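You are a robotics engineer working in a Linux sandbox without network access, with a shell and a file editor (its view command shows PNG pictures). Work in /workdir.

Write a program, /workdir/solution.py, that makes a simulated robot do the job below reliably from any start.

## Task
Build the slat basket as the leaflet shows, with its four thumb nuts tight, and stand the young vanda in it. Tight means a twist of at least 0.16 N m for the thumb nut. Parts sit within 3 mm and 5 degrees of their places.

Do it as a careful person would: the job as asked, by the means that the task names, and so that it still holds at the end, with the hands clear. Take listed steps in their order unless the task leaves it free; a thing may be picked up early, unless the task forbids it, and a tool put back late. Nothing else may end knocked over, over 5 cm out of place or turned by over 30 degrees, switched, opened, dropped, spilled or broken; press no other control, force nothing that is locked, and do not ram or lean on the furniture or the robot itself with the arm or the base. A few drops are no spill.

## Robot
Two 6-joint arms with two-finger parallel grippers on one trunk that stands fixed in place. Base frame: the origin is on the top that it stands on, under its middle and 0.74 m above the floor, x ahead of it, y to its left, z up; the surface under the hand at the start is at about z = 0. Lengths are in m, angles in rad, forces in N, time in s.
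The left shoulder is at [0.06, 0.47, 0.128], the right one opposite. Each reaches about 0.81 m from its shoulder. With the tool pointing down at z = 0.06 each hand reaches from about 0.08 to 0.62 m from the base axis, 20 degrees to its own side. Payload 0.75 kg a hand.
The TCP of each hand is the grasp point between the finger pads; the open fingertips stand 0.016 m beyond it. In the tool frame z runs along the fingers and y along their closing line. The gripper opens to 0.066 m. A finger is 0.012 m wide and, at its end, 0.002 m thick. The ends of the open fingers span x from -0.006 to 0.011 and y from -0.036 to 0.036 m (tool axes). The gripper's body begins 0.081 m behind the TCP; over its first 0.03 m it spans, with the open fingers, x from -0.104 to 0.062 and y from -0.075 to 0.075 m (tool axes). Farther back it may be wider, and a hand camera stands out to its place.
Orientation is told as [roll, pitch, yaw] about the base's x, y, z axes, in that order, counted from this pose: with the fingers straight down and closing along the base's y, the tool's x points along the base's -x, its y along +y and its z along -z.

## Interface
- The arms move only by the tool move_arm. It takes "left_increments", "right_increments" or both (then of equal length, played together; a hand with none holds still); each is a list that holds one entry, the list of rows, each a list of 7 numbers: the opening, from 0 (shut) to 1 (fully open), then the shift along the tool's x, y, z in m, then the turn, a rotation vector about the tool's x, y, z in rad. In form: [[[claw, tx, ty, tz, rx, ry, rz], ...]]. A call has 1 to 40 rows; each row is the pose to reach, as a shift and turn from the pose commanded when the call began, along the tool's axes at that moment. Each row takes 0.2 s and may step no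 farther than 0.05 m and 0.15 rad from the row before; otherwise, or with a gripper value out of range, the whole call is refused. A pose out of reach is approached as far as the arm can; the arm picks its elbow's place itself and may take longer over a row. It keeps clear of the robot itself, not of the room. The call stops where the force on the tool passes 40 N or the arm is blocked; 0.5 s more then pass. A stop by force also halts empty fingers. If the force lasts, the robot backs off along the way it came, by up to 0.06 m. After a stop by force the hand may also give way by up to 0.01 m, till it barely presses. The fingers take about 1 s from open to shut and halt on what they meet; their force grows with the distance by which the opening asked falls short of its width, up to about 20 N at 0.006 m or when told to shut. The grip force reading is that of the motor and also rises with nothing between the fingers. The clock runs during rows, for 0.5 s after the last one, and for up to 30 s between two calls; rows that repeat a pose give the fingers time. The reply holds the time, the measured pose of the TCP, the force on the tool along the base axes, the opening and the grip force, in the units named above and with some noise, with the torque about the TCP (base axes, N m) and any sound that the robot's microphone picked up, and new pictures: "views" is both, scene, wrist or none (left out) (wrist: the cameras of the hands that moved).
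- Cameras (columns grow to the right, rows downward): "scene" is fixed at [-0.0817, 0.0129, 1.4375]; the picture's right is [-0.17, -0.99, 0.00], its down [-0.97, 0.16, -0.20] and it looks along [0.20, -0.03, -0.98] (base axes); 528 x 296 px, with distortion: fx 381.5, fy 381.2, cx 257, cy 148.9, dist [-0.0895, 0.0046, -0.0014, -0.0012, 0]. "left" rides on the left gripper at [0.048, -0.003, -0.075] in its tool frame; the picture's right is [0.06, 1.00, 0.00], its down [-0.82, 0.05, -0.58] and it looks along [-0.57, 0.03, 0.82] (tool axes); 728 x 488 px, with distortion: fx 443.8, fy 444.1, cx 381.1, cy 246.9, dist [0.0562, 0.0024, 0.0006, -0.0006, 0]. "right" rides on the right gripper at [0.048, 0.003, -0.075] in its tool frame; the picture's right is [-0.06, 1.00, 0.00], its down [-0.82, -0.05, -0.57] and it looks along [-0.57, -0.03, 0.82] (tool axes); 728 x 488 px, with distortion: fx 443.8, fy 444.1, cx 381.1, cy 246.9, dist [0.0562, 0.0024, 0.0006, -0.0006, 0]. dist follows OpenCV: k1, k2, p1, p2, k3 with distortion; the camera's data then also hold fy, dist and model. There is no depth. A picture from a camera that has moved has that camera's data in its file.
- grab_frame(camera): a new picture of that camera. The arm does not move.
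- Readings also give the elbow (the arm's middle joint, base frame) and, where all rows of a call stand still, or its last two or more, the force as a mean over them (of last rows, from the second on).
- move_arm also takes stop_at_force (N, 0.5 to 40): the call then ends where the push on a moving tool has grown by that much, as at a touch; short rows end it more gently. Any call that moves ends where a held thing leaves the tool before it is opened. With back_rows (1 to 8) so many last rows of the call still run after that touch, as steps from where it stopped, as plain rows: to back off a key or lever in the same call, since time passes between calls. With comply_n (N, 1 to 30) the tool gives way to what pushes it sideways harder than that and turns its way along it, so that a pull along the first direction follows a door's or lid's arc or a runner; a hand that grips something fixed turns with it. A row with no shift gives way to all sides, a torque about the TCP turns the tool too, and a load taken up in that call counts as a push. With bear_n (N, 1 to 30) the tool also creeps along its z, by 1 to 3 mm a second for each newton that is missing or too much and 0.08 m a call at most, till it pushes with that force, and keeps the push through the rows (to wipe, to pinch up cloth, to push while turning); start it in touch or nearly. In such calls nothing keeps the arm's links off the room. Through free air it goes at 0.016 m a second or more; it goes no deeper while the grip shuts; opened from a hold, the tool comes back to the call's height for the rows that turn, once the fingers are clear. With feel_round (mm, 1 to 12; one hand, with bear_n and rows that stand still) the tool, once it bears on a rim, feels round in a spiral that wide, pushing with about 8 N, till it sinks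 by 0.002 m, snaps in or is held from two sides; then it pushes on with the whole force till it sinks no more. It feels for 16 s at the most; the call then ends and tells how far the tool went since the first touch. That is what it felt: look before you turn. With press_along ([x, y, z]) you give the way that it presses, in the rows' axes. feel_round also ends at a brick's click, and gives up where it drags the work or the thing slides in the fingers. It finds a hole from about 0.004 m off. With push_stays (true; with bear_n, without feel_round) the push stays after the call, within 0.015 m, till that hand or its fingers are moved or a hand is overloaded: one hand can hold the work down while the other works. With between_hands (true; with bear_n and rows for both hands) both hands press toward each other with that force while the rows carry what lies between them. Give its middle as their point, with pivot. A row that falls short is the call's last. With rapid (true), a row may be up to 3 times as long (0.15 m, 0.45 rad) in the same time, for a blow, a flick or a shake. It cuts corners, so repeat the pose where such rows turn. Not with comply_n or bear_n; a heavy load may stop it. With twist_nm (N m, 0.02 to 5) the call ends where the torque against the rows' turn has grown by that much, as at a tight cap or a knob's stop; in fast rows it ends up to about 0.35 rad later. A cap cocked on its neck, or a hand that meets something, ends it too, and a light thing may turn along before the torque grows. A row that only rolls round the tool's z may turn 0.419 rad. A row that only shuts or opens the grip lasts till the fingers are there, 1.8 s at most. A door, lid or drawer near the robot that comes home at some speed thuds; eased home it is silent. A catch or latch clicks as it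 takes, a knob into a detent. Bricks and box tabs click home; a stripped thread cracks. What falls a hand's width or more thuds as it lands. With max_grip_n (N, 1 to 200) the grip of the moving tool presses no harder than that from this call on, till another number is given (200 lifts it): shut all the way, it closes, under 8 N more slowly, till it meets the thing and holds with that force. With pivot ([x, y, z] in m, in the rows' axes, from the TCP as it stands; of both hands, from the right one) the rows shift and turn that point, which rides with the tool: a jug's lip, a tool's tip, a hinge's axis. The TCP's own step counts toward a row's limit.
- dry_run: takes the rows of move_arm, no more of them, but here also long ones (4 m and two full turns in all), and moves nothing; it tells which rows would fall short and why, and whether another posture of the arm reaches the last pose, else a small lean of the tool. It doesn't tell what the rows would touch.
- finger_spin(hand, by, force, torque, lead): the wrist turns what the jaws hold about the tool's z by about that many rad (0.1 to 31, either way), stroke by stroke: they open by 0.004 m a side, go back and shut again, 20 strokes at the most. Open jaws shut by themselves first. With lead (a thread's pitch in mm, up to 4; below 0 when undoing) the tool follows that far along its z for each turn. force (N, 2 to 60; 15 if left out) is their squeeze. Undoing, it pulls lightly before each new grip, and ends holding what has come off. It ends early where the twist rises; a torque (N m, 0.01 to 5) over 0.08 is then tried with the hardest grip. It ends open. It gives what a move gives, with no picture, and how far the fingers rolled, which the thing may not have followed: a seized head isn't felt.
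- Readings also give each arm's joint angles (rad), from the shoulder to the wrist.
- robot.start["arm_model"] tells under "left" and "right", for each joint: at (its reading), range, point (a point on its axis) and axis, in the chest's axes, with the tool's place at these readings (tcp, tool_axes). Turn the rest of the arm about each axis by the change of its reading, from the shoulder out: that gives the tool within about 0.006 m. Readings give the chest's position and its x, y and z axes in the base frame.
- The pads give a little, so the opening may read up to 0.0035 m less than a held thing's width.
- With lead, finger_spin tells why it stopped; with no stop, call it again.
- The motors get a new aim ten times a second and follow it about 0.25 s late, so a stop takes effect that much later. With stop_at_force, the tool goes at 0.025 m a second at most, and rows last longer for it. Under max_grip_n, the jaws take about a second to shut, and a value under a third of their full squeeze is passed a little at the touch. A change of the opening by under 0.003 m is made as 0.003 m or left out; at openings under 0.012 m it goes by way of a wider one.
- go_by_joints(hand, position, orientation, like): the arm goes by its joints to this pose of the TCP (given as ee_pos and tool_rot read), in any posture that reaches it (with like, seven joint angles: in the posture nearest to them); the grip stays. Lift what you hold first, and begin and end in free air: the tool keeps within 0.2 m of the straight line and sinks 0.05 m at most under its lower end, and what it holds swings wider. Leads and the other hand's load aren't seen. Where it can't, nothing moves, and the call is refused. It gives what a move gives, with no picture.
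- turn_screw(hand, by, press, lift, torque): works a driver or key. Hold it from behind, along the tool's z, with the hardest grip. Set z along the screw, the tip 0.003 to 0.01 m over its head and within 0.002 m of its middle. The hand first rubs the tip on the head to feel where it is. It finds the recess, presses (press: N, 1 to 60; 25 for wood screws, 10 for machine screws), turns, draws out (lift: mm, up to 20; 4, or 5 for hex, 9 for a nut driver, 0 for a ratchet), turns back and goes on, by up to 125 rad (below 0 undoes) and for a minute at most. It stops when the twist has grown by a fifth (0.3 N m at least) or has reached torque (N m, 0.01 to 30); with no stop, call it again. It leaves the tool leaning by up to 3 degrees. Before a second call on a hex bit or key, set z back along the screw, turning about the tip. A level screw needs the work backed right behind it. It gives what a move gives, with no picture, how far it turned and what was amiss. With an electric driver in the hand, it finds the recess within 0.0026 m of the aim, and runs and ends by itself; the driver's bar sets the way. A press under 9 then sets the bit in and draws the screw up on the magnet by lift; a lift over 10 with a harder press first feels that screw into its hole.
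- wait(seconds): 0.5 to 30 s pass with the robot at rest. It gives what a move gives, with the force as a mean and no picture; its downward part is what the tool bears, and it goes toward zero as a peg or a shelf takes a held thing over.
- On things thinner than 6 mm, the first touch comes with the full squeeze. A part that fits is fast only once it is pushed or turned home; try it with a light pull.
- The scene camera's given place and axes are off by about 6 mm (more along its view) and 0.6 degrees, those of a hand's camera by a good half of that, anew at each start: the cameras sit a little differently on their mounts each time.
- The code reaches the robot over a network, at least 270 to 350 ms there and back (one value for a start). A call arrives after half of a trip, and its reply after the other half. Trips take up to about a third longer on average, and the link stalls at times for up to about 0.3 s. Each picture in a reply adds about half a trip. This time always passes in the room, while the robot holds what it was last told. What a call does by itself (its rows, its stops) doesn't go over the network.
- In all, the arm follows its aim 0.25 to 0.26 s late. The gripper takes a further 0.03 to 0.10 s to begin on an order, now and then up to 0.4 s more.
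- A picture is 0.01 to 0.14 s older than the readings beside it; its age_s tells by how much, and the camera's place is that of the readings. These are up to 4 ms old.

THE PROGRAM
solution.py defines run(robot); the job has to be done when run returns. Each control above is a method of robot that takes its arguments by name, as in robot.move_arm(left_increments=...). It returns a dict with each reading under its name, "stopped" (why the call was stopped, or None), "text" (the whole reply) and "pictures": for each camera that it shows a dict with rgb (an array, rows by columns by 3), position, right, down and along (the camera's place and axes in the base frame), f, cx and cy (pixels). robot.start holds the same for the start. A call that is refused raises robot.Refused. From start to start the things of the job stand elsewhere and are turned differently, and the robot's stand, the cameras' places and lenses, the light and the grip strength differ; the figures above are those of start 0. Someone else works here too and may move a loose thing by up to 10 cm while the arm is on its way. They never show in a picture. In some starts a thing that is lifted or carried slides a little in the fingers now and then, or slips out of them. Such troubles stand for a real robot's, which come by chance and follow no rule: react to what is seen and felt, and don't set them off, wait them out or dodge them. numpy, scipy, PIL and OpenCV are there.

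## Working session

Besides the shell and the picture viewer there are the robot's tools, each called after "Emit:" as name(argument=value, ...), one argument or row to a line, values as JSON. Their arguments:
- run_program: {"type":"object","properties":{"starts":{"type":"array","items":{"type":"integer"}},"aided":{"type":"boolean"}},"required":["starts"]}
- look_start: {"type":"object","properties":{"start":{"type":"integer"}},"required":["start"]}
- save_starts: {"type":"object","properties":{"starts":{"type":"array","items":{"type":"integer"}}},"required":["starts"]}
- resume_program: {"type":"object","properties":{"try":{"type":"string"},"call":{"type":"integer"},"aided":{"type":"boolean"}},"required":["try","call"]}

Start 0 reads:
t: 0.0
left_ee_pos: [0.3234, 0.1404, 0.2207]
left_tool_rot: [0.012, 0.011, -0.005]
left_force: [-0.1, -0.8, 0.0]
left_moment: [-0.08, -0.04, -0.02]
left_grip_width: 0.066
left_gripper_force: 0.2
left_joint angles: [0.897, 0.227, 0.0, 1.299, 0.0, 1.632, 0.89]
left_elbow: [0.138, 0.372, 0.407]
right_ee_pos: [0.3271, -0.1327, 0.2205]
right_tool_rot: [-0.014, 0.009, 0.004]
right_force: [0.4, -0.3, 0.3]
right_moment: [-0.02, -0.01, -0.01]
right_grip_width: 0.066
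right_gripper_force: 0.0
right_joint angles: [0.902, 0.258, 0.0, 1.255, 0.0, 1.646, 0.897]
right_elbow: [0.1431, -0.365, 0.4029]
chest position: [-0.0, -0.0002, 0.128]
chest axes: [[1.0, 0.0, 0.0], [0.0, 1.0, 0.0], [0.0, 0.0, 1.0]]
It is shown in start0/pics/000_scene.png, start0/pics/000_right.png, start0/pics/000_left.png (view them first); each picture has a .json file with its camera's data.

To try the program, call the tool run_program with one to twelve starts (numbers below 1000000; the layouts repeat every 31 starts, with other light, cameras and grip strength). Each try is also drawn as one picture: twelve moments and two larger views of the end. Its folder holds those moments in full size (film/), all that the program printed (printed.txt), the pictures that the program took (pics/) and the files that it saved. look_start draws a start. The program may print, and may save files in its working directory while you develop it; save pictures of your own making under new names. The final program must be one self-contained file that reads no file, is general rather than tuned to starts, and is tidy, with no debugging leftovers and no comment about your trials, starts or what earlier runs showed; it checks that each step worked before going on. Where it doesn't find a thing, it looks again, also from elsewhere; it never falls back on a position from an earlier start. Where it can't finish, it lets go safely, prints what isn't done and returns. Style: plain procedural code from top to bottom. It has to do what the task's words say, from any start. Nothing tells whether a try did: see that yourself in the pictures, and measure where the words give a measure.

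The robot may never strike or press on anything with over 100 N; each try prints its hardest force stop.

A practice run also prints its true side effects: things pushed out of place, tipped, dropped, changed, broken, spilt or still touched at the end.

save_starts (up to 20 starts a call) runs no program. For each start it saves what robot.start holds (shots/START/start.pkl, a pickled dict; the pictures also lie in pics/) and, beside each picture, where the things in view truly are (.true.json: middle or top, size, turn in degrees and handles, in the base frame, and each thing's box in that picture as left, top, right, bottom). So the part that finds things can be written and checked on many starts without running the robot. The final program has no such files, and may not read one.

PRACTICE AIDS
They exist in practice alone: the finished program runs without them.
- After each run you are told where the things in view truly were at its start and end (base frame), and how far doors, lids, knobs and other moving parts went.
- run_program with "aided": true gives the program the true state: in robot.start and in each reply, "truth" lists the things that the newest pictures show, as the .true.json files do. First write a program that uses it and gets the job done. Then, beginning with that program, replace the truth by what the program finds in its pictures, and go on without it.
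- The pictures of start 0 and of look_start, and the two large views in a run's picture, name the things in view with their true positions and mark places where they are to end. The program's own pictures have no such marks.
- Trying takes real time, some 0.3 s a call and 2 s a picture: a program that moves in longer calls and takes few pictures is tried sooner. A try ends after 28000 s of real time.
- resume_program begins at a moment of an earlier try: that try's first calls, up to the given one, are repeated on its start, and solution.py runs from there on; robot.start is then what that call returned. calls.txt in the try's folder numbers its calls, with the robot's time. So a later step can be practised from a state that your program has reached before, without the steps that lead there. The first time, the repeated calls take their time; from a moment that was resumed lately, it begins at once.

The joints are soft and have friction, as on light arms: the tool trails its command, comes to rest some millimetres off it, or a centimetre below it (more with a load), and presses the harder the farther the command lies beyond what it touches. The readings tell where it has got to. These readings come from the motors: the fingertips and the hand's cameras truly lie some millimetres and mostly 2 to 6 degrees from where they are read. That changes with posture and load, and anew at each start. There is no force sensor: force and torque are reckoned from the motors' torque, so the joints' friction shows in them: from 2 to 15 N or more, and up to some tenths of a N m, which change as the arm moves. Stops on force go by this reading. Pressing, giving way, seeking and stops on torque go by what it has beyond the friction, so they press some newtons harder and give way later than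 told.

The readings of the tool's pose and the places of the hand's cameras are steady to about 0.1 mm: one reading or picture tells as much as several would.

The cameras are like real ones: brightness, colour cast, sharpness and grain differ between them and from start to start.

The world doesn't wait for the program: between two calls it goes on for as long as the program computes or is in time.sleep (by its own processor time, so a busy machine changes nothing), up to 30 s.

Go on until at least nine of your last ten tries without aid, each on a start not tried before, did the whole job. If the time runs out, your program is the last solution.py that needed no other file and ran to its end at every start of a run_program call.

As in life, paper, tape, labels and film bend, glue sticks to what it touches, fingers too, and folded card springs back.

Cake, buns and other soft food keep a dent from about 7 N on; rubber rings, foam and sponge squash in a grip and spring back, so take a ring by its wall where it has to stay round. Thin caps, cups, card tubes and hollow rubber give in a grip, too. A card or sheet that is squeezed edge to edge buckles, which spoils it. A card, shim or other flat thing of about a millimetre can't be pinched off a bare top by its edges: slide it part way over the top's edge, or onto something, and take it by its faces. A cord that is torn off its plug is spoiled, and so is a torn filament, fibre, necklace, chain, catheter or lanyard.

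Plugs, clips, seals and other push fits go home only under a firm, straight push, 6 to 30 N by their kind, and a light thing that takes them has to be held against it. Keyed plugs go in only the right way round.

```bash
cd /workdir; ls -laR . | head -60; nproc; free -g; python3 -c "import numpy, scipy, cv2, PIL; print(numpy.__version__, scipy.__version__, cv2.__version__, PIL.__version__)"; python3 --version
```

```text
.:
total 16
drwxr-xr-x  4 agent agent 4096 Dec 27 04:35 .
drwxr-xr-x 22 root  root  4096 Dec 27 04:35 ..
drwxr-xr-x  2 agent agent 4096 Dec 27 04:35 pics
drwxr-xr-x  3 agent agent 4096 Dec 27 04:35 start0

./pics:
total 8
drwxr-xr-x 2 agent agent 4096 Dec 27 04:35 .
drwxr-xr-x 4 agent agent 4096 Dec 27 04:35 ..

./start0:
total 12
drwxr-xr-x 3 agent agent 4096 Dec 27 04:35 .
drwxr-xr-x 4 agent agent 4096 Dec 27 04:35 ..
drwxr-xr-x 2 agent agent 4096 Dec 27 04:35 pics

./start0/pics:
total 1192
drwxr-xr-x 2 agent agent   4096 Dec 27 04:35 .
drwxr-xr-x 3 agent agent   4096 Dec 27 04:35 ..
-rw-r--r-- 1 agent agent    275 Jan  1  1970 000_left.json
-rw-r--r-- 1 agent agent 508266 Jan  1  1970 000_left.png
-rw-r--r-- 1 agent agent    277 Jan  1  1970 000_right.json
-rw-r--r-- 1 agent agent 455435 Jan  1  1970 000_right.png
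-rw-r--r-- 1 agent agent    280 Jan  1  1970 000_scene.json
-rw-r--r-- 1 agent agent 229135 Jan  1  1970 000_scene.png
2
               total        used        free      shared  buff/cache   available
Mem:               3           0           3           0           0           3
Swap:              0           0           0
2.3.5 1.16.1 4.12.0 12.3.0
Python 3.13.15
```

View /workdir/start0/pics/000_scene.png

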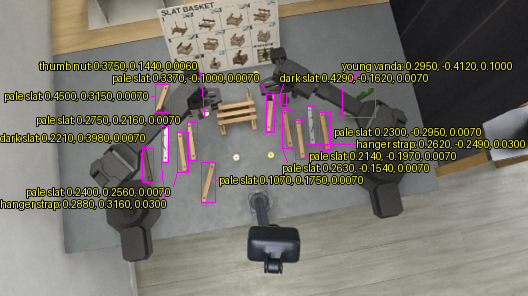

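View /workdir/start0/pics/000_left.png

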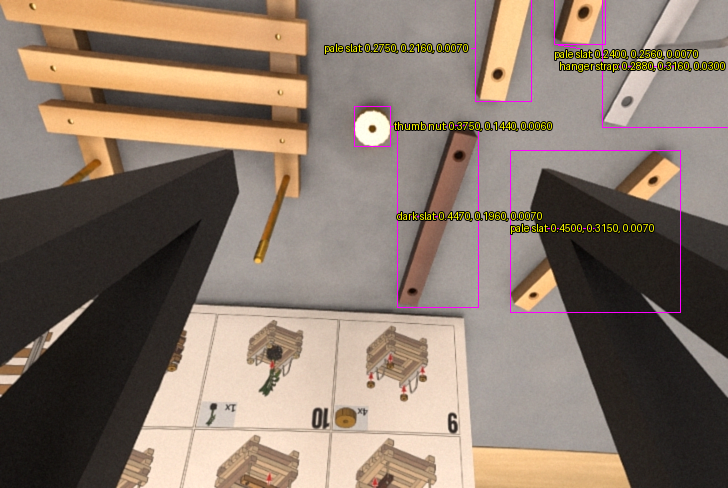

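View /workdir/start0/pics/000_right.png

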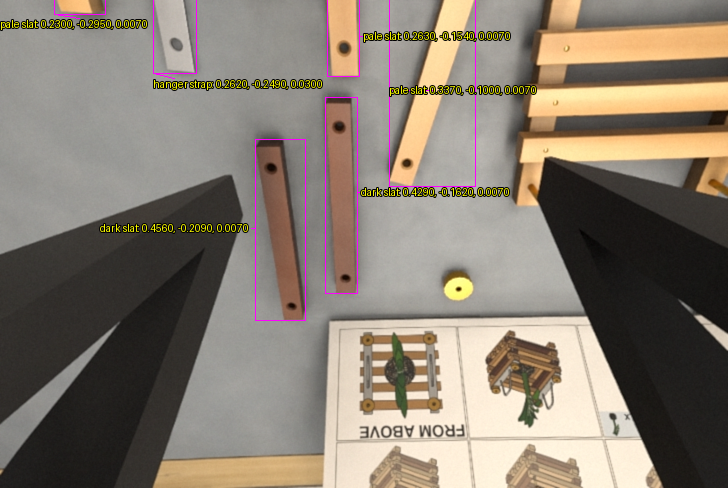

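Emit:
save_starts(
  starts=[0,1,2,3,4,5,6,7,8,9,10,11,12,13,14,15,16,17,18,19],
)

```text
shots/0: start.pkl, pics/000_scene.true.json, pics/000_right.true.json, pics/000_left.true.json
shots/1: start.pkl, pics/000_scene.true.json, pics/000_right.true.json, pics/000_left.true.json
shots/2: start.pkl, pics/000_scene.true.json, pics/000_right.true.json, pics/000_left.true.json
shots/3: start.pkl, pics/000_scene.true.json, pics/000_right.true.json, pics/000_left.true.json
shots/4: start.pkl, pics/000_scene.true.json, pics/000_right.true.json, pics/000_left.true.json
shots/5: start.pkl, pics/000_scene.true.json, pics/000_right.true.json, pics/000_left.true.json
shots/6: start.pkl, pics/000_scene.true.json, pics/000_right.true.json, pics/000_left.true.json
shots/7: start.pkl, pics/000_scene.true.json, pics/000_right.true.json, pics/000_left.true.json
shots/8: start.pkl, pics/000_scene.true.json, pics/000_right.true.json, pics/000_left.true.json
shots/9: start.pkl, pics/000_scene.true.json, pics/000_right.true.json, pics/000_left.true.json
shots/10: start.pkl, pics/000_scene.true.json, pics/000_right.true.json, pics/000_left.true.json
shots/11: start.pkl, pics/000_scene.true.json, pics/000_right.true.json, pics/000_left.true.json
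shots/12: start.pkl, pics/000_scene.true.json, pics/000_right.true.json, pics/000_left.true.json
shots/13: start.pkl, pics/000_scene.true.json, pics/000_right.true.json, pics/000_left.true.json
shots/14: start.pkl, pics/000_scene.true.json, pics/000_right.true.json, pics/000_left.true.json
shots/15: start.pkl, pics/000_scene.true.json, pics/000_right.true.json, pics/000_left.true.json
shots/16: start.pkl, pics/000_scene.true.json, pics/000_right.true.json, pics/000_left.true.json
shots/17: start.pkl, pics/000_scene.true.json, pics/000_right.true.json, pics/000_left.true.json
shots/18: start.pkl, pics/000_scene.true.json, pics/000_right.true.json, pics/000_left.true.json
shots/19: start.pkl, pics/000_scene.true.json, pics/000_right.true.json, pics/000_left.true.json
```

```bash
cd /workdir; cat start0/pics/*.json
```

```text
{"position": [0.2755, 0.1369, 0.2956], "right": [-0.0544, 0.9984, 0.014], "down": [0.8232, 0.0369, 0.5665], "along": [0.5651, 0.0423, -0.8239], "f": 443.8, "cx": 381.1, "cy": 246.9, "fy": 444.1, "dist": [0.0562, 0.0024, 0.0006, -0.0006, 0], "model": "radial", "age_s": 0.021}{"position": [0.2792, -0.1288, 0.2947], "right": [0.056, 0.9984, -0.0128], "down": [0.8224, -0.0388, 0.5675], "along": [0.5661, -0.0423, -0.8233], "f": 443.8, "cx": 381.1, "cy": 246.9, "fy": 444.1, "dist": [0.0562, 0.0024, 0.0006, -0.0006, 0], "model": "radial", "age_s": 0.04}{"position": [-0.0817, 0.0129, 1.4375], "right": [-0.1652, -0.9863, 0.0], "down": [-0.9663, 0.1619, -0.2003], "along": [0.1975, -0.0331, -0.9797], "f": 381.5, "cx": 257.0, "cy": 148.9, "fy": 381.2, "dist": [-0.0895, 0.0046, -0.0014, -0.0012, 0], "model": "radial", "age_s": 0.097}
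```

```bash
cd /workdir; ls -la shots/0 shots/0/pics; cat shots/0/pics/000_scene.true.json; echo; cat shots/0/pics/000_left.true.json; echo; python3 -c "
import pickle
d=pickle.load(open('shots/0/start.pkl','rb'))
for k,v in d.items():
    if k=='pictures':
        for c,p in v.items():
            print(c,{a:(b.shape if a=='rgb' else b) for a,b in p.items()})
    else: print(k,repr(v))
"
```

```text
shots/0:
total 2560
drwxr-xr-x  3 agent agent    4096 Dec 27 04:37 .
drwxr-xr-x 22 agent agent    4096 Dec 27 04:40 ..
drwxr-xr-x  2 agent agent    4096 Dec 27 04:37 pics
-rw-r--r--  1 agent agent 2605397 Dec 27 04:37 start.pkl

shots/0/pics:
total 1220
drwxr-xr-x 2 agent agent   4096 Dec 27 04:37 .
drwxr-xr-x 3 agent agent   4096 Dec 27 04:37 ..
-rw-r--r-- 1 agent agent    275 Jan  1  1970 000_left.json
-rw-r--r-- 1 agent agent 528812 Jan  1  1970 000_left.png
-rw-r--r-- 1 agent agent   2422 Jan  1  1970 000_left.true.json
-rw-r--r-- 1 agent agent    277 Jan  1  1970 000_right.json
-rw-r--r-- 1 agent agent 466892 Jan  1  1970 000_right.png
-rw-r--r-- 1 agent agent   2417 Jan  1  1970 000_right.true.json
-rw-r--r-- 1 agent agent    280 Jan  1  1970 000_scene.json
-rw-r--r-- 1 agent agent 213350 Jan  1  1970 000_scene.png
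-rw-r--r-- 1 agent agent   2653 Jan  1  1970 000_scene.true.json
{"time_s": 0.0, "things": [{"name": "dark slat", "centre": [0.456, -0.209, 0.007], "size": [0.15, 0.016, 0.014], "yaw": -1.0, "tilt": 0, "foot_top_z": [0.0, 0.014]}, {"name": "dark slat", "centre": [0.429, -0.162, 0.007], "size": [0.15, 0.016, 0.014], "yaw": -1.0, "tilt": 0, "foot_top_z": [0.0, 0.014], "box": [280, 93, 286, 107]}, {"name": "pale slat", "centre": [0.45, 0.315, 0.007], "size": [0.15, 0.016, 0.014], "yaw": 154.0, "tilt": 0, "foot_top_z": [0.0, 0.014], "box": [155, 84, 169, 112]}, {"name": "pale slat", "centre": [0.275, 0.216, 0.007], "size": [0.15, 0.016, 0.014], "yaw": 0.0, "tilt": 0, "foot_top_z": [0.0, 0.014], "box": [187, 122, 197, 160]}, {"name": "pale slat", "centre": [0.337, -0.1, 0.007], "size": [0.15, 0.016, 0.014], "yaw": -16.0, "tilt": 0, "foot_top_z": [0.0, 0.014], "box": [266, 94, 274, 132]}, {"name": "pale slat", "centre": [0.263, -0.154, 0.007], "size": [0.15, 0.016, 0.014], "yaw": -1.0, "tilt": 0, "foot_top_z": [0.0, 0.014], "box": [282, 110, 293, 148]}, {"name": "dark slat", "centre": [0.447, 0.196, 0.007], "size": [0.15, 0.016, 0.014], "yaw": -7.0, "tilt": 0, "foot_top_z": [0.0, 0.014]}, {"name": "dark slat", "centre": [0.221, 0.398, 0.007], "size": [0.15, 0.016, 0.014], "yaw": -175.0, "tilt": 0, "foot_top_z": [0.0, 0.014], "box": [142, 148, 153, 182]}, {"name": "pale slat", "centre": [0.107, 0.175, 0.007], "size": [0.15, 0.016, 0.014], "yaw": 157.0, "tilt": 0, "foot_top_z": [0.0, 0.014], "box": [201, 162, 215, 202]}, {"name": "pale slat", "centre": [0.23, -0.295, 0.007], "size": [0.15, 0.016, 0.014], "yaw": 178.0, "tilt": 0, "foot_top_z": [0.0, 0.014], "box": [319, 112, 330, 150]}, {"name": "pale slat", "centre": [0.214, -0.197, 0.007], "size": [0.15, 0.016, 0.014], "yaw": -3.0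, "tilt": 0, "foot_top_z": [0.0, 0.014], "box": [295, 120, 305, 159]}, {"name": "pale slat", "centre": [0.24, 0.256, 0.007], "size": [0.15, 0.016, 0.014], "yaw": 1.0, "tilt": 0, "foot_top_z": [0.0, 0.014], "box": [177, 132, 188, 172]}, {"name": "hanger strap", "centre": [0.288, 0.316, 0.03], "size": [0.15, 0.016, 0.061], "yaw": -8.0, "tilt": 0, "foot_top_z": [0.0, 0.061], "box": [161, 126, 168, 162]}, {"name": "hanger strap", "centre": [0.262, -0.249, 0.03], "size": [0.15, 0.016, 0.061], "yaw": 175.0, "tilt": 0, "foot_top_z": [0.0, 0.061], "box": [307, 106, 315, 144]}, {"name": "young vanda", "centre": [0.295, -0.412, 0.1], "size": [0.158, 0.058, 0.199], "yaw": -68.0, "tilt": 0, "foot_top_z": [0.0, 0.199], "box": [342, 87, 375, 117]}, {"name": "thumb nut", "centre": [0.375, 0.144, 0.006], "size": [0.023, 0.023, 0.012], "yaw": -80.0, "tilt": 0, "foot_top_z": [0.0, 0.012], "box": [204, 111, 209, 117]}]}
{"time_s": 0.0, "things": [{"name": "dark slat", "centre": [0.456, -0.209, 0.007], "size": [0.15, 0.016, 0.014], "yaw": -1.0, "tilt": 0, "foot_top_z": [0.0, 0.014]}, {"name": "dark slat", "centre": [0.429, -0.162, 0.007], "size": [0.15, 0.016, 0.014], "yaw": -1.0, "tilt": 0, "foot_top_z": [0.0, 0.014]}, {"name": "pale slat", "centre": [0.45, 0.315, 0.007], "size": [0.15, 0.016, 0.014], "yaw": 154.0, "tilt": 0, "foot_top_z": [0.0, 0.014], "box": [510, 150, 680, 312]}, {"name": "pale slat", "centre": [0.275, 0.216, 0.007], "size": [0.15, 0.016, 0.014], "yaw": 0.0, "tilt": 0, "foot_top_z": [0.0, 0.014], "box": [475, -4, 531, 101]}, {"name": "pale slat", "centre": [0.337, -0.1, 0.007], "size": [0.15, 0.016, 0.014], "yaw": -16.0, "tilt": 0, "foot_top_z": [0.0, 0.014]}, {"name": "pale slat", "centre": [0.263, -0.154, 0.007], "size": [0.15, 0.016, 0.014], "yaw": -1.0, "tilt": 0, "foot_top_z":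 [0.0, 0.014]}, {"name": "dark slat", "centre": [0.447, 0.196, 0.007], "size": [0.15, 0.016, 0.014], "yaw": -7.0, "tilt": 0, "foot_top_z": [0.0, 0.014], "box": [397, 125, 478, 307]}, {"name": "dark slat", "centre": [0.221, 0.398, 0.007], "size": [0.15, 0.016, 0.014], "yaw": -175.0, "tilt": 0, "foot_top_z": [0.0, 0.014]}, {"name": "pale slat", "centre": [0.107, 0.175, 0.007], "size": [0.15, 0.016, 0.014], "yaw": 157.0, "tilt": 0, "foot_top_z": [0.0, 0.014]}, {"name": "pale slat", "centre": [0.23, -0.295, 0.007], "size": [0.15, 0.016, 0.014], "yaw": 178.0, "tilt": 0, "foot_top_z": [0.0, 0.014]}, {"name": "pale slat", "centre": [0.214, -0.197, 0.007], "size": [0.15, 0.016, 0.014], "yaw": -3.0, "tilt": 0, "foot_top_z": [0.0, 0.014]}, {"name": "pale slat", "centre": [0.24, 0.256, 0.007], "size": [0.15, 0.016, 0.014], "yaw": 1.0, "tilt": 0, "foot_top_z": [0.0, 0.014], "box": [554, -6, 605, 44]}, {"name": "hanger strap", "centre": [0.288, 0.316, 0.03], "size": [0.15, 0.016, 0.061], "yaw": -8.0, "tilt": 0, "foot_top_z": [0.0, 0.061], "box": [602, -12, 770, 127]}, {"name": "hanger strap", "centre": [0.262, -0.249, 0.03], "size": [0.15, 0.016, 0.061], "yaw": 175.0, "tilt": 0, "foot_top_z": [0.0, 0.061]}, {"name": "young vanda", "centre": [0.295, -0.412, 0.1], "size": [0.158, 0.058, 0.199], "yaw": -68.0, "tilt": 0, "foot_top_z": [0.0, 0.199]}, {"name": "thumb nut", "centre": [0.375, 0.144, 0.006], "size": [0.023, 0.023, 0.012], "yaw": -80.0, "tilt": 0, "foot_top_z": [0.0, 0.012], "box": [354, 106, 390, 146]}]}
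stopped None
text 't: 0.0\nleft_ee_pos: [0.3234, 0.1404, 0.2207]\nleft_tool_rot: [0.012, 0.011, -0.005]\nleft_force: [-0.1, -0.8, 0.0]\nleft_moment: [-0.08, -0.04, -0.02]\nleft_grip_width: 0.066\nleft_gripper_force: 0.2\nleft_joint angles: [0.897, 0.227, 0.0, 1.299, 0.0, 1.632, 0.89]\nleft_elbow: [0.138, 0.372, 0.407]\nright_ee_pos: [0.3271, -0.1327, 0.2205]\nright_tool_rot: [-0.014, 0.009, 0.004]\nright_force: [0.4, -0.3, 0.3]\nright_moment: [-0.02, -0.01, -0.01]\nright_grip_width: 0.066\nright_gripper_force: 0.0\nright_joint angles: [0.902, 0.258, 0.0, 1.255, 0.0, 1.646, 0.897]\nright_elbow: [0.1431, -0.365, 0.4029]\nchest position: [-0.0, -0.0002, 0.128]\nchest axes: [[1.0, 0.0, 0.0], [0.0, 1.0, 0.0], [0.0, 0.0, 1.0]]'
t 0.0
left_ee_pos [0.3234, 0.1404, 0.2207]
left_tool_rot [0.012, 0.011, -0.005]
left_force [-0.1, -0.8, 0.0]
left_moment [-0.08, -0.04, -0.02]
left_grip_width 0.066
left_gripper_force 0.2
left_joint angles [0.897, 0.227, 0.0, 1.299, 0.0, 1.632, 0.89]
left_elbow [0.138, 0.372, 0.407]
right_ee_pos [0.3271, -0.1327, 0.2205]
right_tool_rot [-0.014, 0.009, 0.004]
right_force [0.4, -0.3, 0.3]
right_moment [-0.02, -0.01, -0.01]
right_grip_width 0.066
right_gripper_force 0.0
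right_joint angles [0.902, 0.258, 0.0, 1.255, 0.0, 1.646, 0.897]
right_elbow [0.1431, -0.365, 0.4029]
chest position [-0.0, -0.0002, 0.128]
chest axes [[1.0, 0.0, 0.0], [0.0, 1.0, 0.0], [0.0, 0.0, 1.0]]
scene {'position': array([-0.0817,  0.0129,  1.4375]), 'right': array([-0.1652, -0.9863,  0.    ]), 'down': array([-0.9663,  0.1619, -0.2003]), 'along': array([ 0.1975, -0.0331, -0.9797]), 'f': 381.5, 'cx': 257.0, 'cy': 148.9, 'fy': 381.2, 'dist': array([-0.0895,  0.0046, -0.0014, -0.0012,  0.    ]), 'model': 'radial', 'age_s': 0.097, 'rgb': (296, 528, 3)}
right {'position': array([ 0.2792, -0.1288,  0.2947]), 'right': array([ 0.056 ,  0.9984, -0.0128]), 'down': array([ 0.8224, -0.0388,  0.5675]), 'along': array([ 0.5661, -0.0423, -0.8233]), 'f': 443.8, 'cx': 381.1, 'cy': 246.9, 'fy': 444.1, 'dist': array([ 0.0562,  0.0024,  0.0006, -0.0006,  0.    ]), 'model': 'radial', 'age_s': 0.04, 'rgb': (488, 728, 3)}
left {'position': array([0.2755, 0.1369, 0.2956]), 'right': array([-0.0544,  0.9984,  0.014 ]), 'down': array([0.8232, 0.0369, 0.5665]), 'along': array([ 0.5651,  0.0423, -0.8239]), 'f': 443.8, 'cx': 381.1, 'cy': 246.9, 'fy': 444.1, 'dist': array([ 0.0562,  0.0024,  0.0006, -0.0006,  0.    ]), 'model': 'radial', 'age_s': 0.021, 'rgb': (488, 728, 3)}
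arm_model {'left': {'at': [0.89675, 0.22724, 0.0, 1.29835, 0.00035, 1.63241, 0.89082], 'range': [[-3.05433, 3.05433], [-1.81514, 1.22173], [0.0, 0.0], [0.03491, 3.10669], [-3.05433, 3.05433], [-1.8326, 2.19911], [-3.05433, 3.05433]], 'point': [[0.06, 0.47, -0.048], [0.06, 0.47, 0.0], [0.06, 0.47, 0.0], [0.1384, 0.3719, 0.2789], [0.2631, 0.2158, 0.2879], [0.3255, 0.1377, 0.2924], [0.3244, 0.1391, 0.1877]], 'axis': [[0.0, 0.0, -1.0], [0.7813, 0.6242, 0.0], [0.0, 0.0, 0.0], [0.7813, 0.6242, 0.0], [-0.6236, 0.7805, -0.0451], [0.7813, 0.6242, -0.0003], [0.0105, -0.0127, 0.9999]], 'slides': [False, False, False, False, False, False, False], 'tcp': [0.3234, 0.1403, 0.0927], 'tool_axes': [[-0.9999, 0.005, 0.0098], [0.0051, 0.9999, 0.0127], [-0.0097, 0.0127, -0.9999]]}, 'right': {'at': [0.90146, 0.25796, 0.0, 1.25454, -0.0007, 1.64532, 0.89658], 'range': [[-3.05433, 3.05433], [-1.81514, 1.22173], [0.0, 0.0], [0.03491, 3.10669], [-3.05433, 3.05433], [-1.8326, 2.19911], [-3.05433, 3.05433]], 'point': [[0.06, -0.47, -0.048], [0.06, -0.47, 0.0], [0.06, -0.47, 0.0], [0.1432, -0.3648, 0.2749], [0.2671, -0.2082, 0.2866], [0.329, -0.1299, 0.2924], [0.328, -0.1313, 0.1877]], 'axis': [[0.0, 0.0, 1.0], [-0.7842, 0.6204, 0.0], [0.0, 0.0, 0.0], [-0.7842, 0.6204, 0.0], [0.6194, 0.7829, 0.0582], [-0.7842, 0.6205, -0.0007], [-0.0095, -0.0132, -0.9999]], 'slides': [False, False, False, False, False, False, False], 'tcp': [0.3272, -0.1326, 0.0927], 'tool_axes': [[-1.0, -0.004, 0.0087], [-0.0041, 0.9999, -0.0131], [-0.0087, -0.0132, -0.9999]]}}
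```

Emit:
save_starts(
  starts=[20,21,22,23,24,25,26,27,28,29,30],
)

```text
shots/20: start.pkl, pics/000_scene.true.json, pics/000_right.true.json, pics/000_left.true.json
shots/21: start.pkl, pics/000_scene.true.json, pics/000_right.true.json, pics/000_left.true.json
shots/22: start.pkl, pics/000_scene.true.json, pics/000_right.true.json, pics/000_left.true.json
shots/23: start.pkl, pics/000_scene.true.json, pics/000_right.true.json, pics/000_left.true.json
shots/24: start.pkl, pics/000_scene.true.json, pics/000_right.true.json, pics/000_left.true.json
shots/25: start.pkl, pics/000_scene.true.json, pics/000_right.true.json, pics/000_left.true.json
shots/26: start.pkl, pics/000_scene.true.json, pics/000_right.true.json, pics/000_left.true.json
shots/27: start.pkl, pics/000_scene.true.json, pics/000_right.true.json, pics/000_left.true.json
shots/28: start.pkl, pics/000_scene.true.json, pics/000_right.true.json, pics/000_left.true.json
shots/29: start.pkl, pics/000_scene.true.json, pics/000_right.true.json, pics/000_left.true.json
shots/30: start.pkl, pics/000_scene.true.json, pics/000_right.true.json, pics/000_left.true.json
```

```bash
cd /workdir; mkdir -p tmp; python3 -c "
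from PIL import Image
import numpy as np
im=Image.open('shots/0/pics/000_scene.png'); im.resize((528*3,296*3),Image.BICUBIC).save('tmp/a.png')
ims=[Image.open(f'shots/{i}/pics/000_scene.png') for i in range(1,13)]
W=Image.new('RGB',(528*3,296*4))
for k,i in enumerate(ims): W.paste(i,((k%3)*528,(k//3)*296))
W.save('tmp/b.png')
"
```

```text
(no output)
```

View /workdir/tmp/a.png

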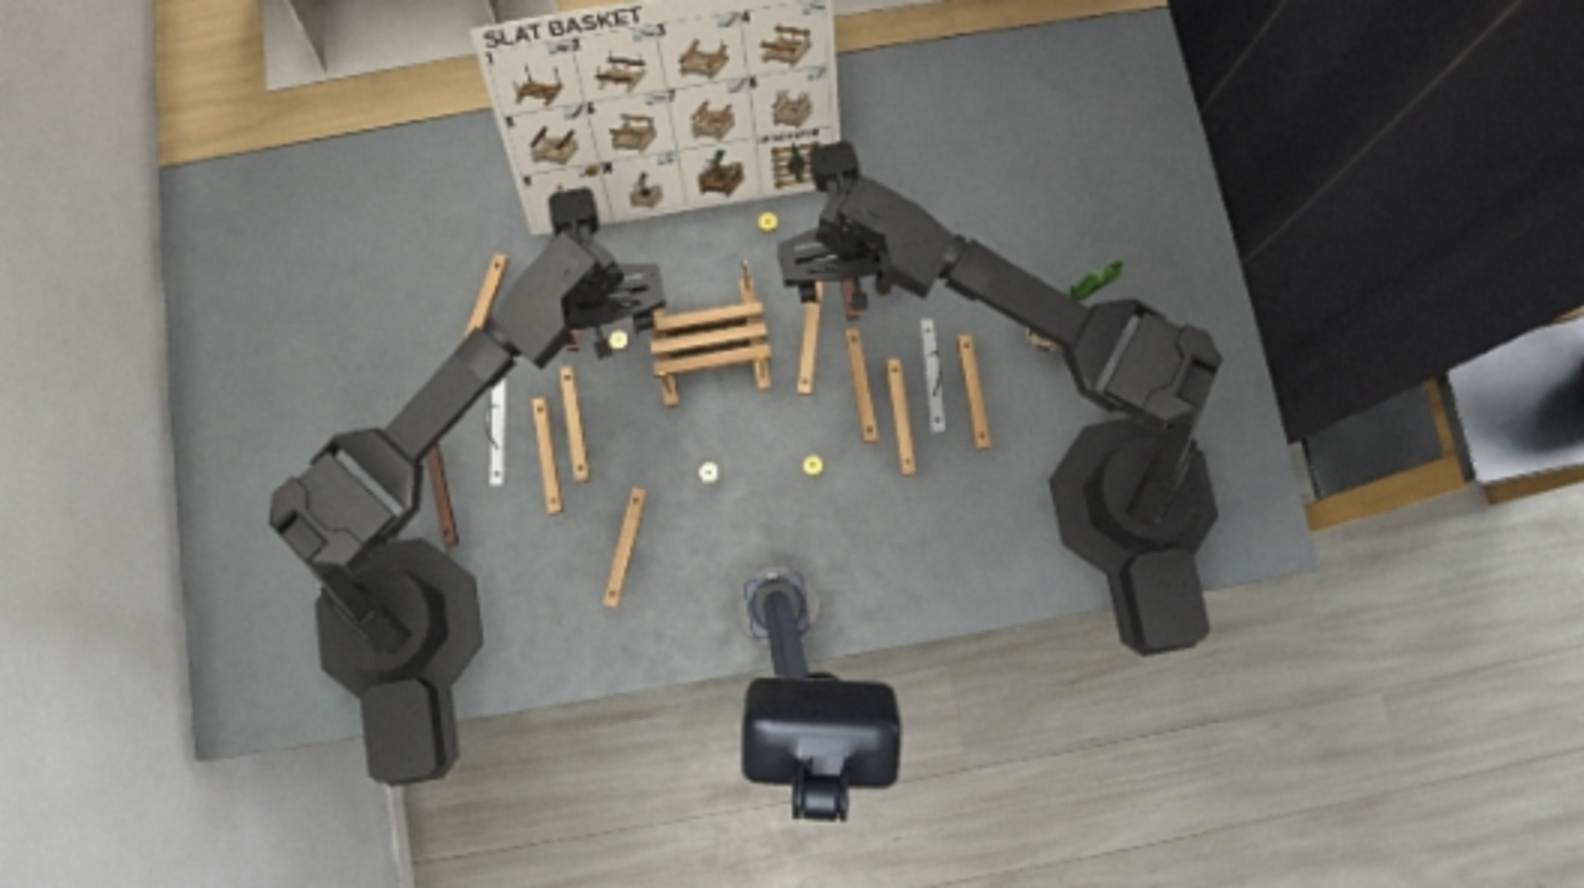

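View /workdir/tmp/b.png

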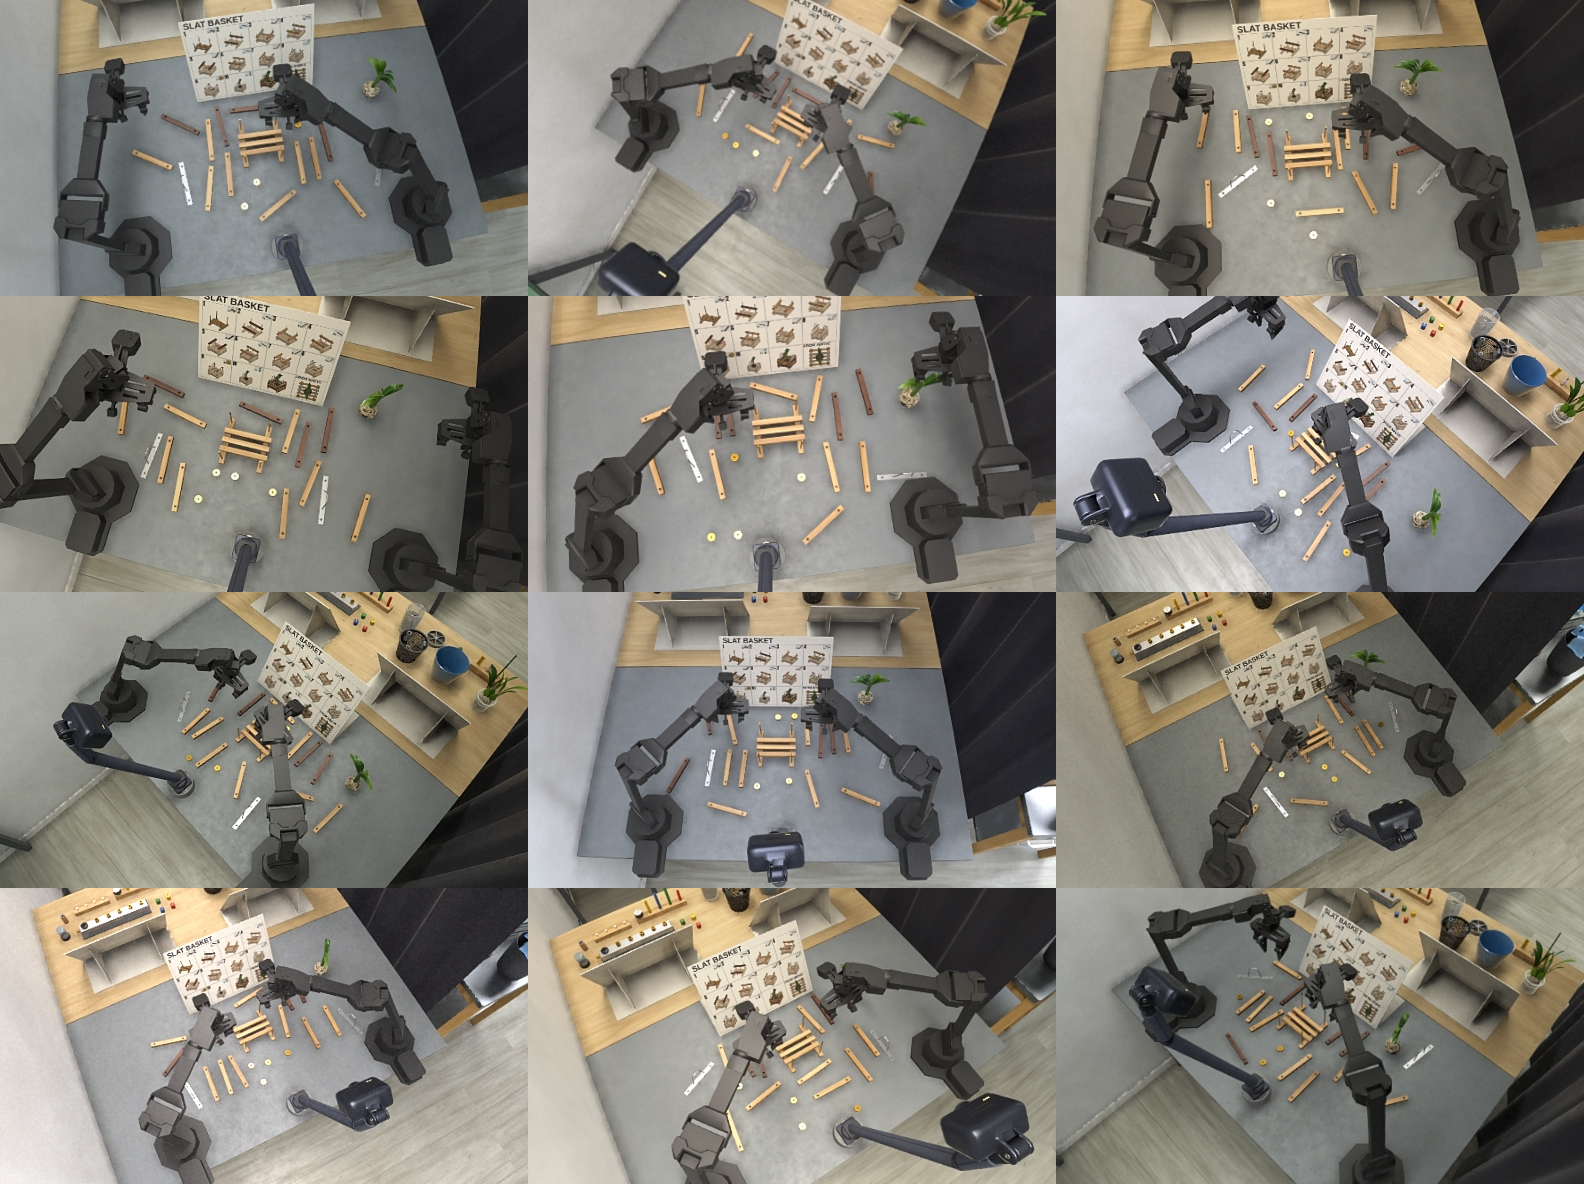

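Emit:
look_start(
  start=1,
)

```text
t: 0.0
left_ee_pos: [0.439, 0.398, 0.2212]
left_tool_rot: [0.005, 0.014, -0.002]
left_force: [0.5, -0.1, -0.7]
left_moment: [0.02, 0.0, -0.02]
left_grip_width: 0.0661
left_gripper_force: 0.0
left_joint angles: [0.188, 0.099, 0.0, 1.471, -0.002, 1.587, 0.187]
left_elbow: [0.147, 0.453, 0.4211]
right_ee_pos: [0.3522, -0.0339, 0.2223]
right_tool_rot: [-0.007, 0.004, 0.004]
right_force: [1.5, 0.1, 0.7]
right_moment: [-0.02, 0.02, 0.0]
right_grip_width: 0.0661
right_gripper_force: 0.0
right_joint angles: [0.981, 0.771, 0.0, 0.387, 0.0, 1.991, 0.977]
right_elbow: [0.2, -0.261, 0.3021]
chest position: [0.0, 0.0001, 0.1281]
chest axes: [[1.0, 0.0, 0.0], [0.0, 1.0, 0.0], [0.0, 0.0, 1.0]]
pictures: runs/003_start1/pics/000_scene.png, runs/003_start1/pics/000_right.png, runs/003_start1/pics/000_left.png
```

View /workdir/runs/003_start1/pics/000_scene.png

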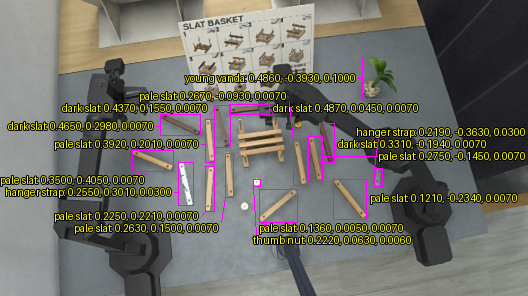

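View /workdir/runs/003_start1/pics/000_right.png

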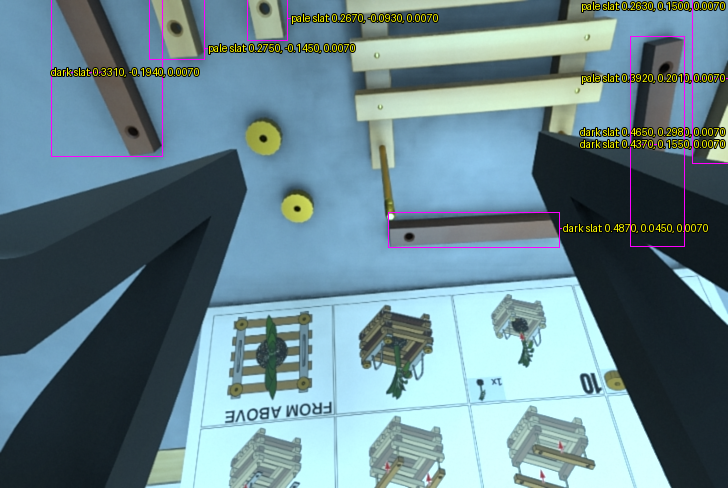

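```bash
cd /workdir; python3 -c "
import json,pickle,collections
for s in range(31):
    d=pickle.load(open(f'shots/{s}/start.pkl','rb'))
    T=json.load(open(f'shots/{s}/pics/000_scene.true.json'))['things']
    c=collections.Counter(t['name'] for t in T)
    p=d['pictures']['scene']
    print(s,dict(c), d['left_ee_pos'],d['right_ee_pos'], d['arm_model']['left']['point'][0], d['arm_model']['right']['point'][0], p['position'], p['f'], p['rgb'].shape, d['pictures']['left']['f'],d['pictures']['left']['rgb'].shape, d['chest position'])
"
```

```text
0 {'dark slat': 4, 'pale slat': 8, 'hanger strap': 2, 'young vanda': 1, 'thumb nut': 1} [0.3234, 0.1404, 0.2207] [0.3271, -0.1327, 0.2205] [0.06, 0.47, -0.048] [0.06, -0.47, -0.048] [-0.0817  0.0129  1.4375] 381.5 (296, 528, 3) 443.8 (488, 728, 3) [-0.0, -0.0002, 0.128]
1 {'dark slat': 4, 'pale slat': 8, 'hanger strap': 2, 'young vanda': 1, 'thumb nut': 1} [0.439, 0.398, 0.2212] [0.3522, -0.0339, 0.2223] [0.06, 0.47, -0.048] [0.06, -0.47, -0.048] [0.0166 0.0852 1.18  ] 353.5 (296, 528, 3) 443.8 (488, 728, 3) [0.0, 0.0001, 0.1281]
2 {'dark slat': 4, 'pale slat': 8, 'hanger strap': 2, 'young vanda': 1, 'thumb nut': 1} [0.3305, 0.1224, 0.2204] [0.3287, -0.1275, 0.2205] [0.06, 0.47, -0.048] [0.06, -0.47, -0.048] [ 0.1045 -0.1183  1.1088] 282.4 (296, 528, 3) 443.8 (488, 728, 3) [0.0001, -0.0001, 0.128]
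3 {'dark slat': 4, 'pale slat': 8, 'hanger strap': 2, 'young vanda': 1, 'thumb nut': 1} [0.4504, 0.3903, 0.2206] [0.3486, -0.0554, 0.2194] [0.06, 0.47, -0.048] [0.06, -0.47, -0.048] [0.0534 0.0948 1.0828] 342.8 (296, 528, 3) 443.8 (488, 728, 3) [0.0001, -0.0001, 0.1281]
4 {'dark slat': 4, 'pale slat': 8, 'hanger strap': 2, 'young vanda': 1, 'thumb nut': 1} [0.2574, 0.3304, 0.3483] [0.3952, -0.4694, 0.2032] [0.06, 0.47, -0.048] [0.06, -0.47, -0.048] [ 0.0467 -0.0127  1.1247] 363.4 (296, 528, 3) 443.8 (488, 728, 3) [-0.0002, 0.0, 0.1279]
5 {'dark slat': 4, 'pale slat': 8, 'hanger strap': 2, 'young vanda': 1, 'thumb nut': 1} [0.3487, 0.0501, 0.22] [0.3956, -0.4708, 0.2168] [0.06, 0.47, -0.048] [0.06, -0.47, -0.048] [ 0.0644 -0.0614  1.1143] 381.5 (296, 528, 3) 443.8 (488, 728, 3) [-0.0001, 0.0001, 0.1278]
6 {'dark slat': 4, 'pale slat': 8, 'hanger strap': 2, 'young vanda': 1, 'thumb nut': 1} [0.3774, 0.4047, 0.3078] [0.2892, 0.0022, 0.2196] [0.06, 0.47, -0.048] [0.06, -0.47, -0.048] [ 2.0000e-04 -2.2500e-01  1.0963e+00] 318.3 (296, 528, 3) 443.8 (488, 728, 3) [-0.0001, -0.0001, 0.128]
7 {'dark slat': 4, 'pale slat': 8, 'hanger strap': 2, 'young vanda': 1, 'thumb nut': 1} [0.343, 0.0791, 0.2199] [0.3063, -0.1749, 0.2471] [0.06, 0.47, -0.048] [0.06, -0.47, -0.048] [-0.1127 -0.5174  1.3967] 381.5 (296, 528, 3) 443.8 (488, 728, 3) [-0.0001, 0.0002, 0.128]
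8 {'dark slat': 4, 'pale slat': 8, 'hanger strap': 2, 'young vanda': 1, 'thumb nut': 1} [0.3726, 0.1881, 0.2214] [0.3263, -0.1337, 0.2645] [0.06, 0.47, -0.048] [0.06, -0.47, -0.048] [-0.2003 -0.0186  1.3819] 381.5 (296, 528, 3) 443.8 (488, 728, 3) [-0.0001, 0.0001, 0.1277]
9 {'dark slat': 4, 'pale slat': 8, 'hanger strap': 2, 'young vanda': 1, 'thumb nut': 1} [0.28, 0.0686, 0.269] [0.3804, -0.2266, 0.221] [0.06, 0.47, -0.048] [0.06, -0.47, -0.048] [-0.1385  0.2055  1.4741] 371.1 (296, 528, 3) 443.8 (488, 728, 3) [-0.0001, -0.0001, 0.1281]
10 {'dark slat': 4, 'pale slat': 8, 'hanger strap': 2, 'young vanda': 1, 'thumb nut': 1} [0.2945, 0.1964, 0.2701] [0.3464, -0.0688, 0.2199] [0.06, 0.47, -0.048] [0.06, -0.47, -0.048] [-0.1368  0.25    1.4258] 359.0 (296, 528, 3) 443.8 (488, 728, 3) [-0.0, -0.0, 0.1279]
11 {'dark slat': 3, 'pale slat': 8, 'hanger strap': 2, 'young vanda': 1, 'thumb nut': 2} [0.3246, 0.1379, 0.221] [0.3185, -0.1508, 0.2209] [0.06, 0.47, -0.048] [0.06, -0.47, -0.048] [-0.03    0.2681  1.11  ] 325.1 (296, 528, 3) 443.8 (488, 728, 3) [-0.0, 0.0001, 0.1278]
12 {'dark slat': 4, 'pale slat': 8, 'hanger strap': 2, 'young vanda': 1, 'thumb nut': 1} [0.3372, 0.2473, 0.2707] [0.2815, -0.0638, 0.2724] [0.06, 0.47, -0.048] [0.06, -0.47, -0.048] [-0.2383 -0.5028  1.2425] 381.5 (296, 528, 3) 443.8 (488, 728, 3) [-0.0, -0.0, 0.128]
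13 {'dark slat': 4, 'pale slat': 8, 'hanger strap': 2, 'young vanda': 1, 'thumb nut': 1} [0.2791, 0.3797, 0.2716] [0.3954, -0.4694, 0.2032] [0.06, 0.47, -0.048] [0.06, -0.47, -0.048] [ 0.033  -0.1465  1.1551] 381.5 (296, 528, 3) 443.8 (488, 728, 3) [-0.0, 0.0002, 0.1281]
14 {'dark slat': 4, 'pale slat': 8, 'hanger strap': 2, 'young vanda': 1, 'thumb nut': 1} [0.3659, 0.2, 0.2212] [0.3161, -0.1568, 0.2209] [0.06, 0.47, -0.048] [0.06, -0.47, -0.048] [-0.0463 -0.2197  1.07  ] 354.3 (296, 528, 3) 443.8 (488, 728, 3) [0.0, 0.0001, 0.1278]
15 {'dark slat': 4, 'pale slat': 8, 'hanger strap': 2, 'young vanda': 1, 'thumb nut': 1} [0.3352, 0.109, 0.2202] [0.36, -0.2113, 0.2214] [0.06, 0.47, -0.048] [0.06, -0.47, -0.048] [-0.1359 -0.1564  1.4587] 381.5 (296, 528, 3) 443.8 (488, 728, 3) [-0.0003, -0.0, 0.1281]
16 {'dark slat': 4, 'pale slat': 7, 'hanger strap': 2, 'young vanda': 1, 'thumb nut': 2} [0.3428, 0.082, 0.2481] [0.3562, -0.2173, 0.2217] [0.06, 0.47, -0.048] [0.06, -0.47, -0.048] [ 0.0917 -0.0754  1.144 ] 337.2 (296, 528, 3) 443.8 (488, 728, 3) [-0.0001, 0.0, 0.128]
17 {'dark slat': 4, 'pale slat': 8, 'hanger strap': 2, 'young vanda': 1, 'thumb nut': 1} [0.325, 0.1363, 0.221] [0.3331, -0.1157, 0.2204] [0.06, 0.47, -0.048] [0.06, -0.47, -0.048] [ 0.0483 -0.277   1.1234] 290.8 (296, 528, 3) 443.8 (488, 728, 3) [0.0001, -0.0003, 0.1281]
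18 {'dark slat': 4, 'pale slat': 8, 'hanger strap': 2, 'young vanda': 1, 'thumb nut': 1} [0.3498, 0.2841, 0.273] [0.2851, -0.0443, 0.2407] [0.06, 0.47, -0.048] [0.06, -0.47, -0.048] [-0.139  -0.0925  1.3615] 381.5 (296, 528, 3) 443.8 (488, 728, 3) [-0.0001, -0.0001, 0.1282]
19 {'dark slat': 4, 'pale slat': 8, 'hanger strap': 2, 'young vanda': 1, 'thumb nut': 1} [0.3308, 0.1204, 0.2204] [0.3161, -0.1557, 0.2682] [0.06, 0.47, -0.048] [0.06, -0.47, -0.048] [0.0268 0.186  1.0955] 326.5 (296, 528, 3) 443.8 (488, 728, 3) [0.0, 0.0, 0.128]
20 {'dark slat': 4, 'pale slat': 8, 'hanger strap': 2, 'young vanda': 1, 'thumb nut': 1} [0.322, 0.1446, 0.2482] [0.3307, -0.1228, 0.2468] [0.06, 0.47, -0.048] [0.06, -0.47, -0.048] [-0.1847 -0.2013  1.429 ] 381.5 (296, 528, 3) 443.8 (488, 728, 3) [0.0001, 0.0, 0.128]
21 {'dark slat': 4, 'pale slat': 8, 'hanger strap': 2, 'young vanda': 1, 'thumb nut': 1} [0.333, 0.1154, 0.2209] [0.3168, -0.154, 0.2735] [0.06, 0.47, -0.048] [0.06, -0.47, -0.048] [ 0.0262 -0.0368  1.112 ] 310.1 (296, 528, 3) 443.8 (488, 728, 3) [0.0, 0.0001, 0.1278]
22 {'dark slat': 4, 'pale slat': 8, 'hanger strap': 2, 'young vanda': 1, 'thumb nut': 1} [0.3204, 0.147, 0.2207] [0.2806, -0.0659, 0.2621] [0.06, 0.47, -0.048] [0.06, -0.47, -0.048] [0.0865 0.0815 1.155 ] 315.9 (296, 528, 3) 443.8 (488, 728, 3) [0.0001, -0.0001, 0.1279]
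23 {'dark slat': 4, 'pale slat': 8, 'hanger strap': 2, 'young vanda': 1, 'thumb nut': 1} [0.3685, 0.1958, 0.2206] [0.2767, -0.0831, 0.261] [0.06, 0.47, -0.048] [0.06, -0.47, -0.048] [ 0.0358 -0.1281  1.1402] 365.5 (296, 528, 3) 443.8 (488, 728, 3) [0.0, -0.0001, 0.1281]
24 {'dark slat': 4, 'pale slat': 8, 'hanger strap': 2, 'young vanda': 1, 'thumb nut': 1} [0.3467, 0.0615, 0.2197] [0.3421, -0.239, 0.222] [0.06, 0.47, -0.048] [0.06, -0.47, -0.048] [-0.037   0.0664  1.0849] 305.9 (296, 528, 3) 443.8 (488, 728, 3) [-0.0001, -0.0, 0.128]
25 {'dark slat': 4, 'pale slat': 8, 'hanger strap': 2, 'young vanda': 1, 'thumb nut': 1} [0.3463, 0.2334, 0.2214] [0.35, -0.0463, 0.2199] [0.06, 0.47, -0.048] [0.06, -0.47, -0.048] [-0.2626  0.1256  1.4663] 381.5 (296, 528, 3) 443.8 (488, 728, 3) [-0.0, -0.0, 0.1281]
26 {'dark slat': 4, 'pale slat': 8, 'hanger strap': 2, 'young vanda': 1, 'thumb nut': 1} [0.3266, 0.1329, 0.2213] [0.3178, -0.1526, 0.2209] [0.06, 0.47, -0.048] [0.06, -0.47, -0.048] [-0.0555 -0.0396  1.0486] 358.5 (296, 528, 3) 443.8 (488, 728, 3) [-0.0001, -0.0001, 0.1281]
27 {'dark slat': 4, 'pale slat': 8, 'hanger strap': 2, 'young vanda': 1, 'thumb nut': 1} [0.3255, 0.2627, 0.2911] [0.2873, -0.024, 0.2193] [0.06, 0.47, -0.048] [0.06, -0.47, -0.048] [0.0309 0.0101 1.1501] 381.4 (296, 528, 3) 443.8 (488, 728, 3) [-0.0, -0.0001, 0.1282]
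28 {'dark slat': 4, 'pale slat': 8, 'hanger strap': 2, 'young vanda': 1, 'thumb nut': 1} [0.2773, 0.0805, 0.2716] [0.3066, -0.1731, 0.2639] [0.06, 0.47, -0.048] [0.06, -0.47, -0.048] [-0.1452 -0.1662  1.534 ] 381.5 (296, 528, 3) 443.8 (488, 728, 3) [0.0001, -0.0001, 0.128]
29 {'dark slat': 4, 'pale slat': 8, 'hanger strap': 2, 'young vanda': 1, 'thumb nut': 1} [0.3044, 0.2872, 0.2713] [0.348, -0.0614, 0.2194] [0.06, 0.47, -0.048] [0.06, -0.47, -0.048] [ 0.0248 -0.1037  1.146 ] 375.6 (296, 528, 3) 443.8 (488, 728, 3) [0.0001, -0.0001, 0.1281]
30 {'dark slat': 4, 'pale slat': 8, 'hanger strap': 2, 'young vanda': 1, 'thumb nut': 1} [0.363, 0.264, 0.2589] [0.3461, -0.0681, 0.2403] [0.06, 0.47, -0.048] [0.06, -0.47, -0.048] [-0.0814 -0.1011  1.0575] 326.8 (296, 528, 3) 443.8 (488, 728, 3) [-0.0001, -0.0001, 0.128]
```

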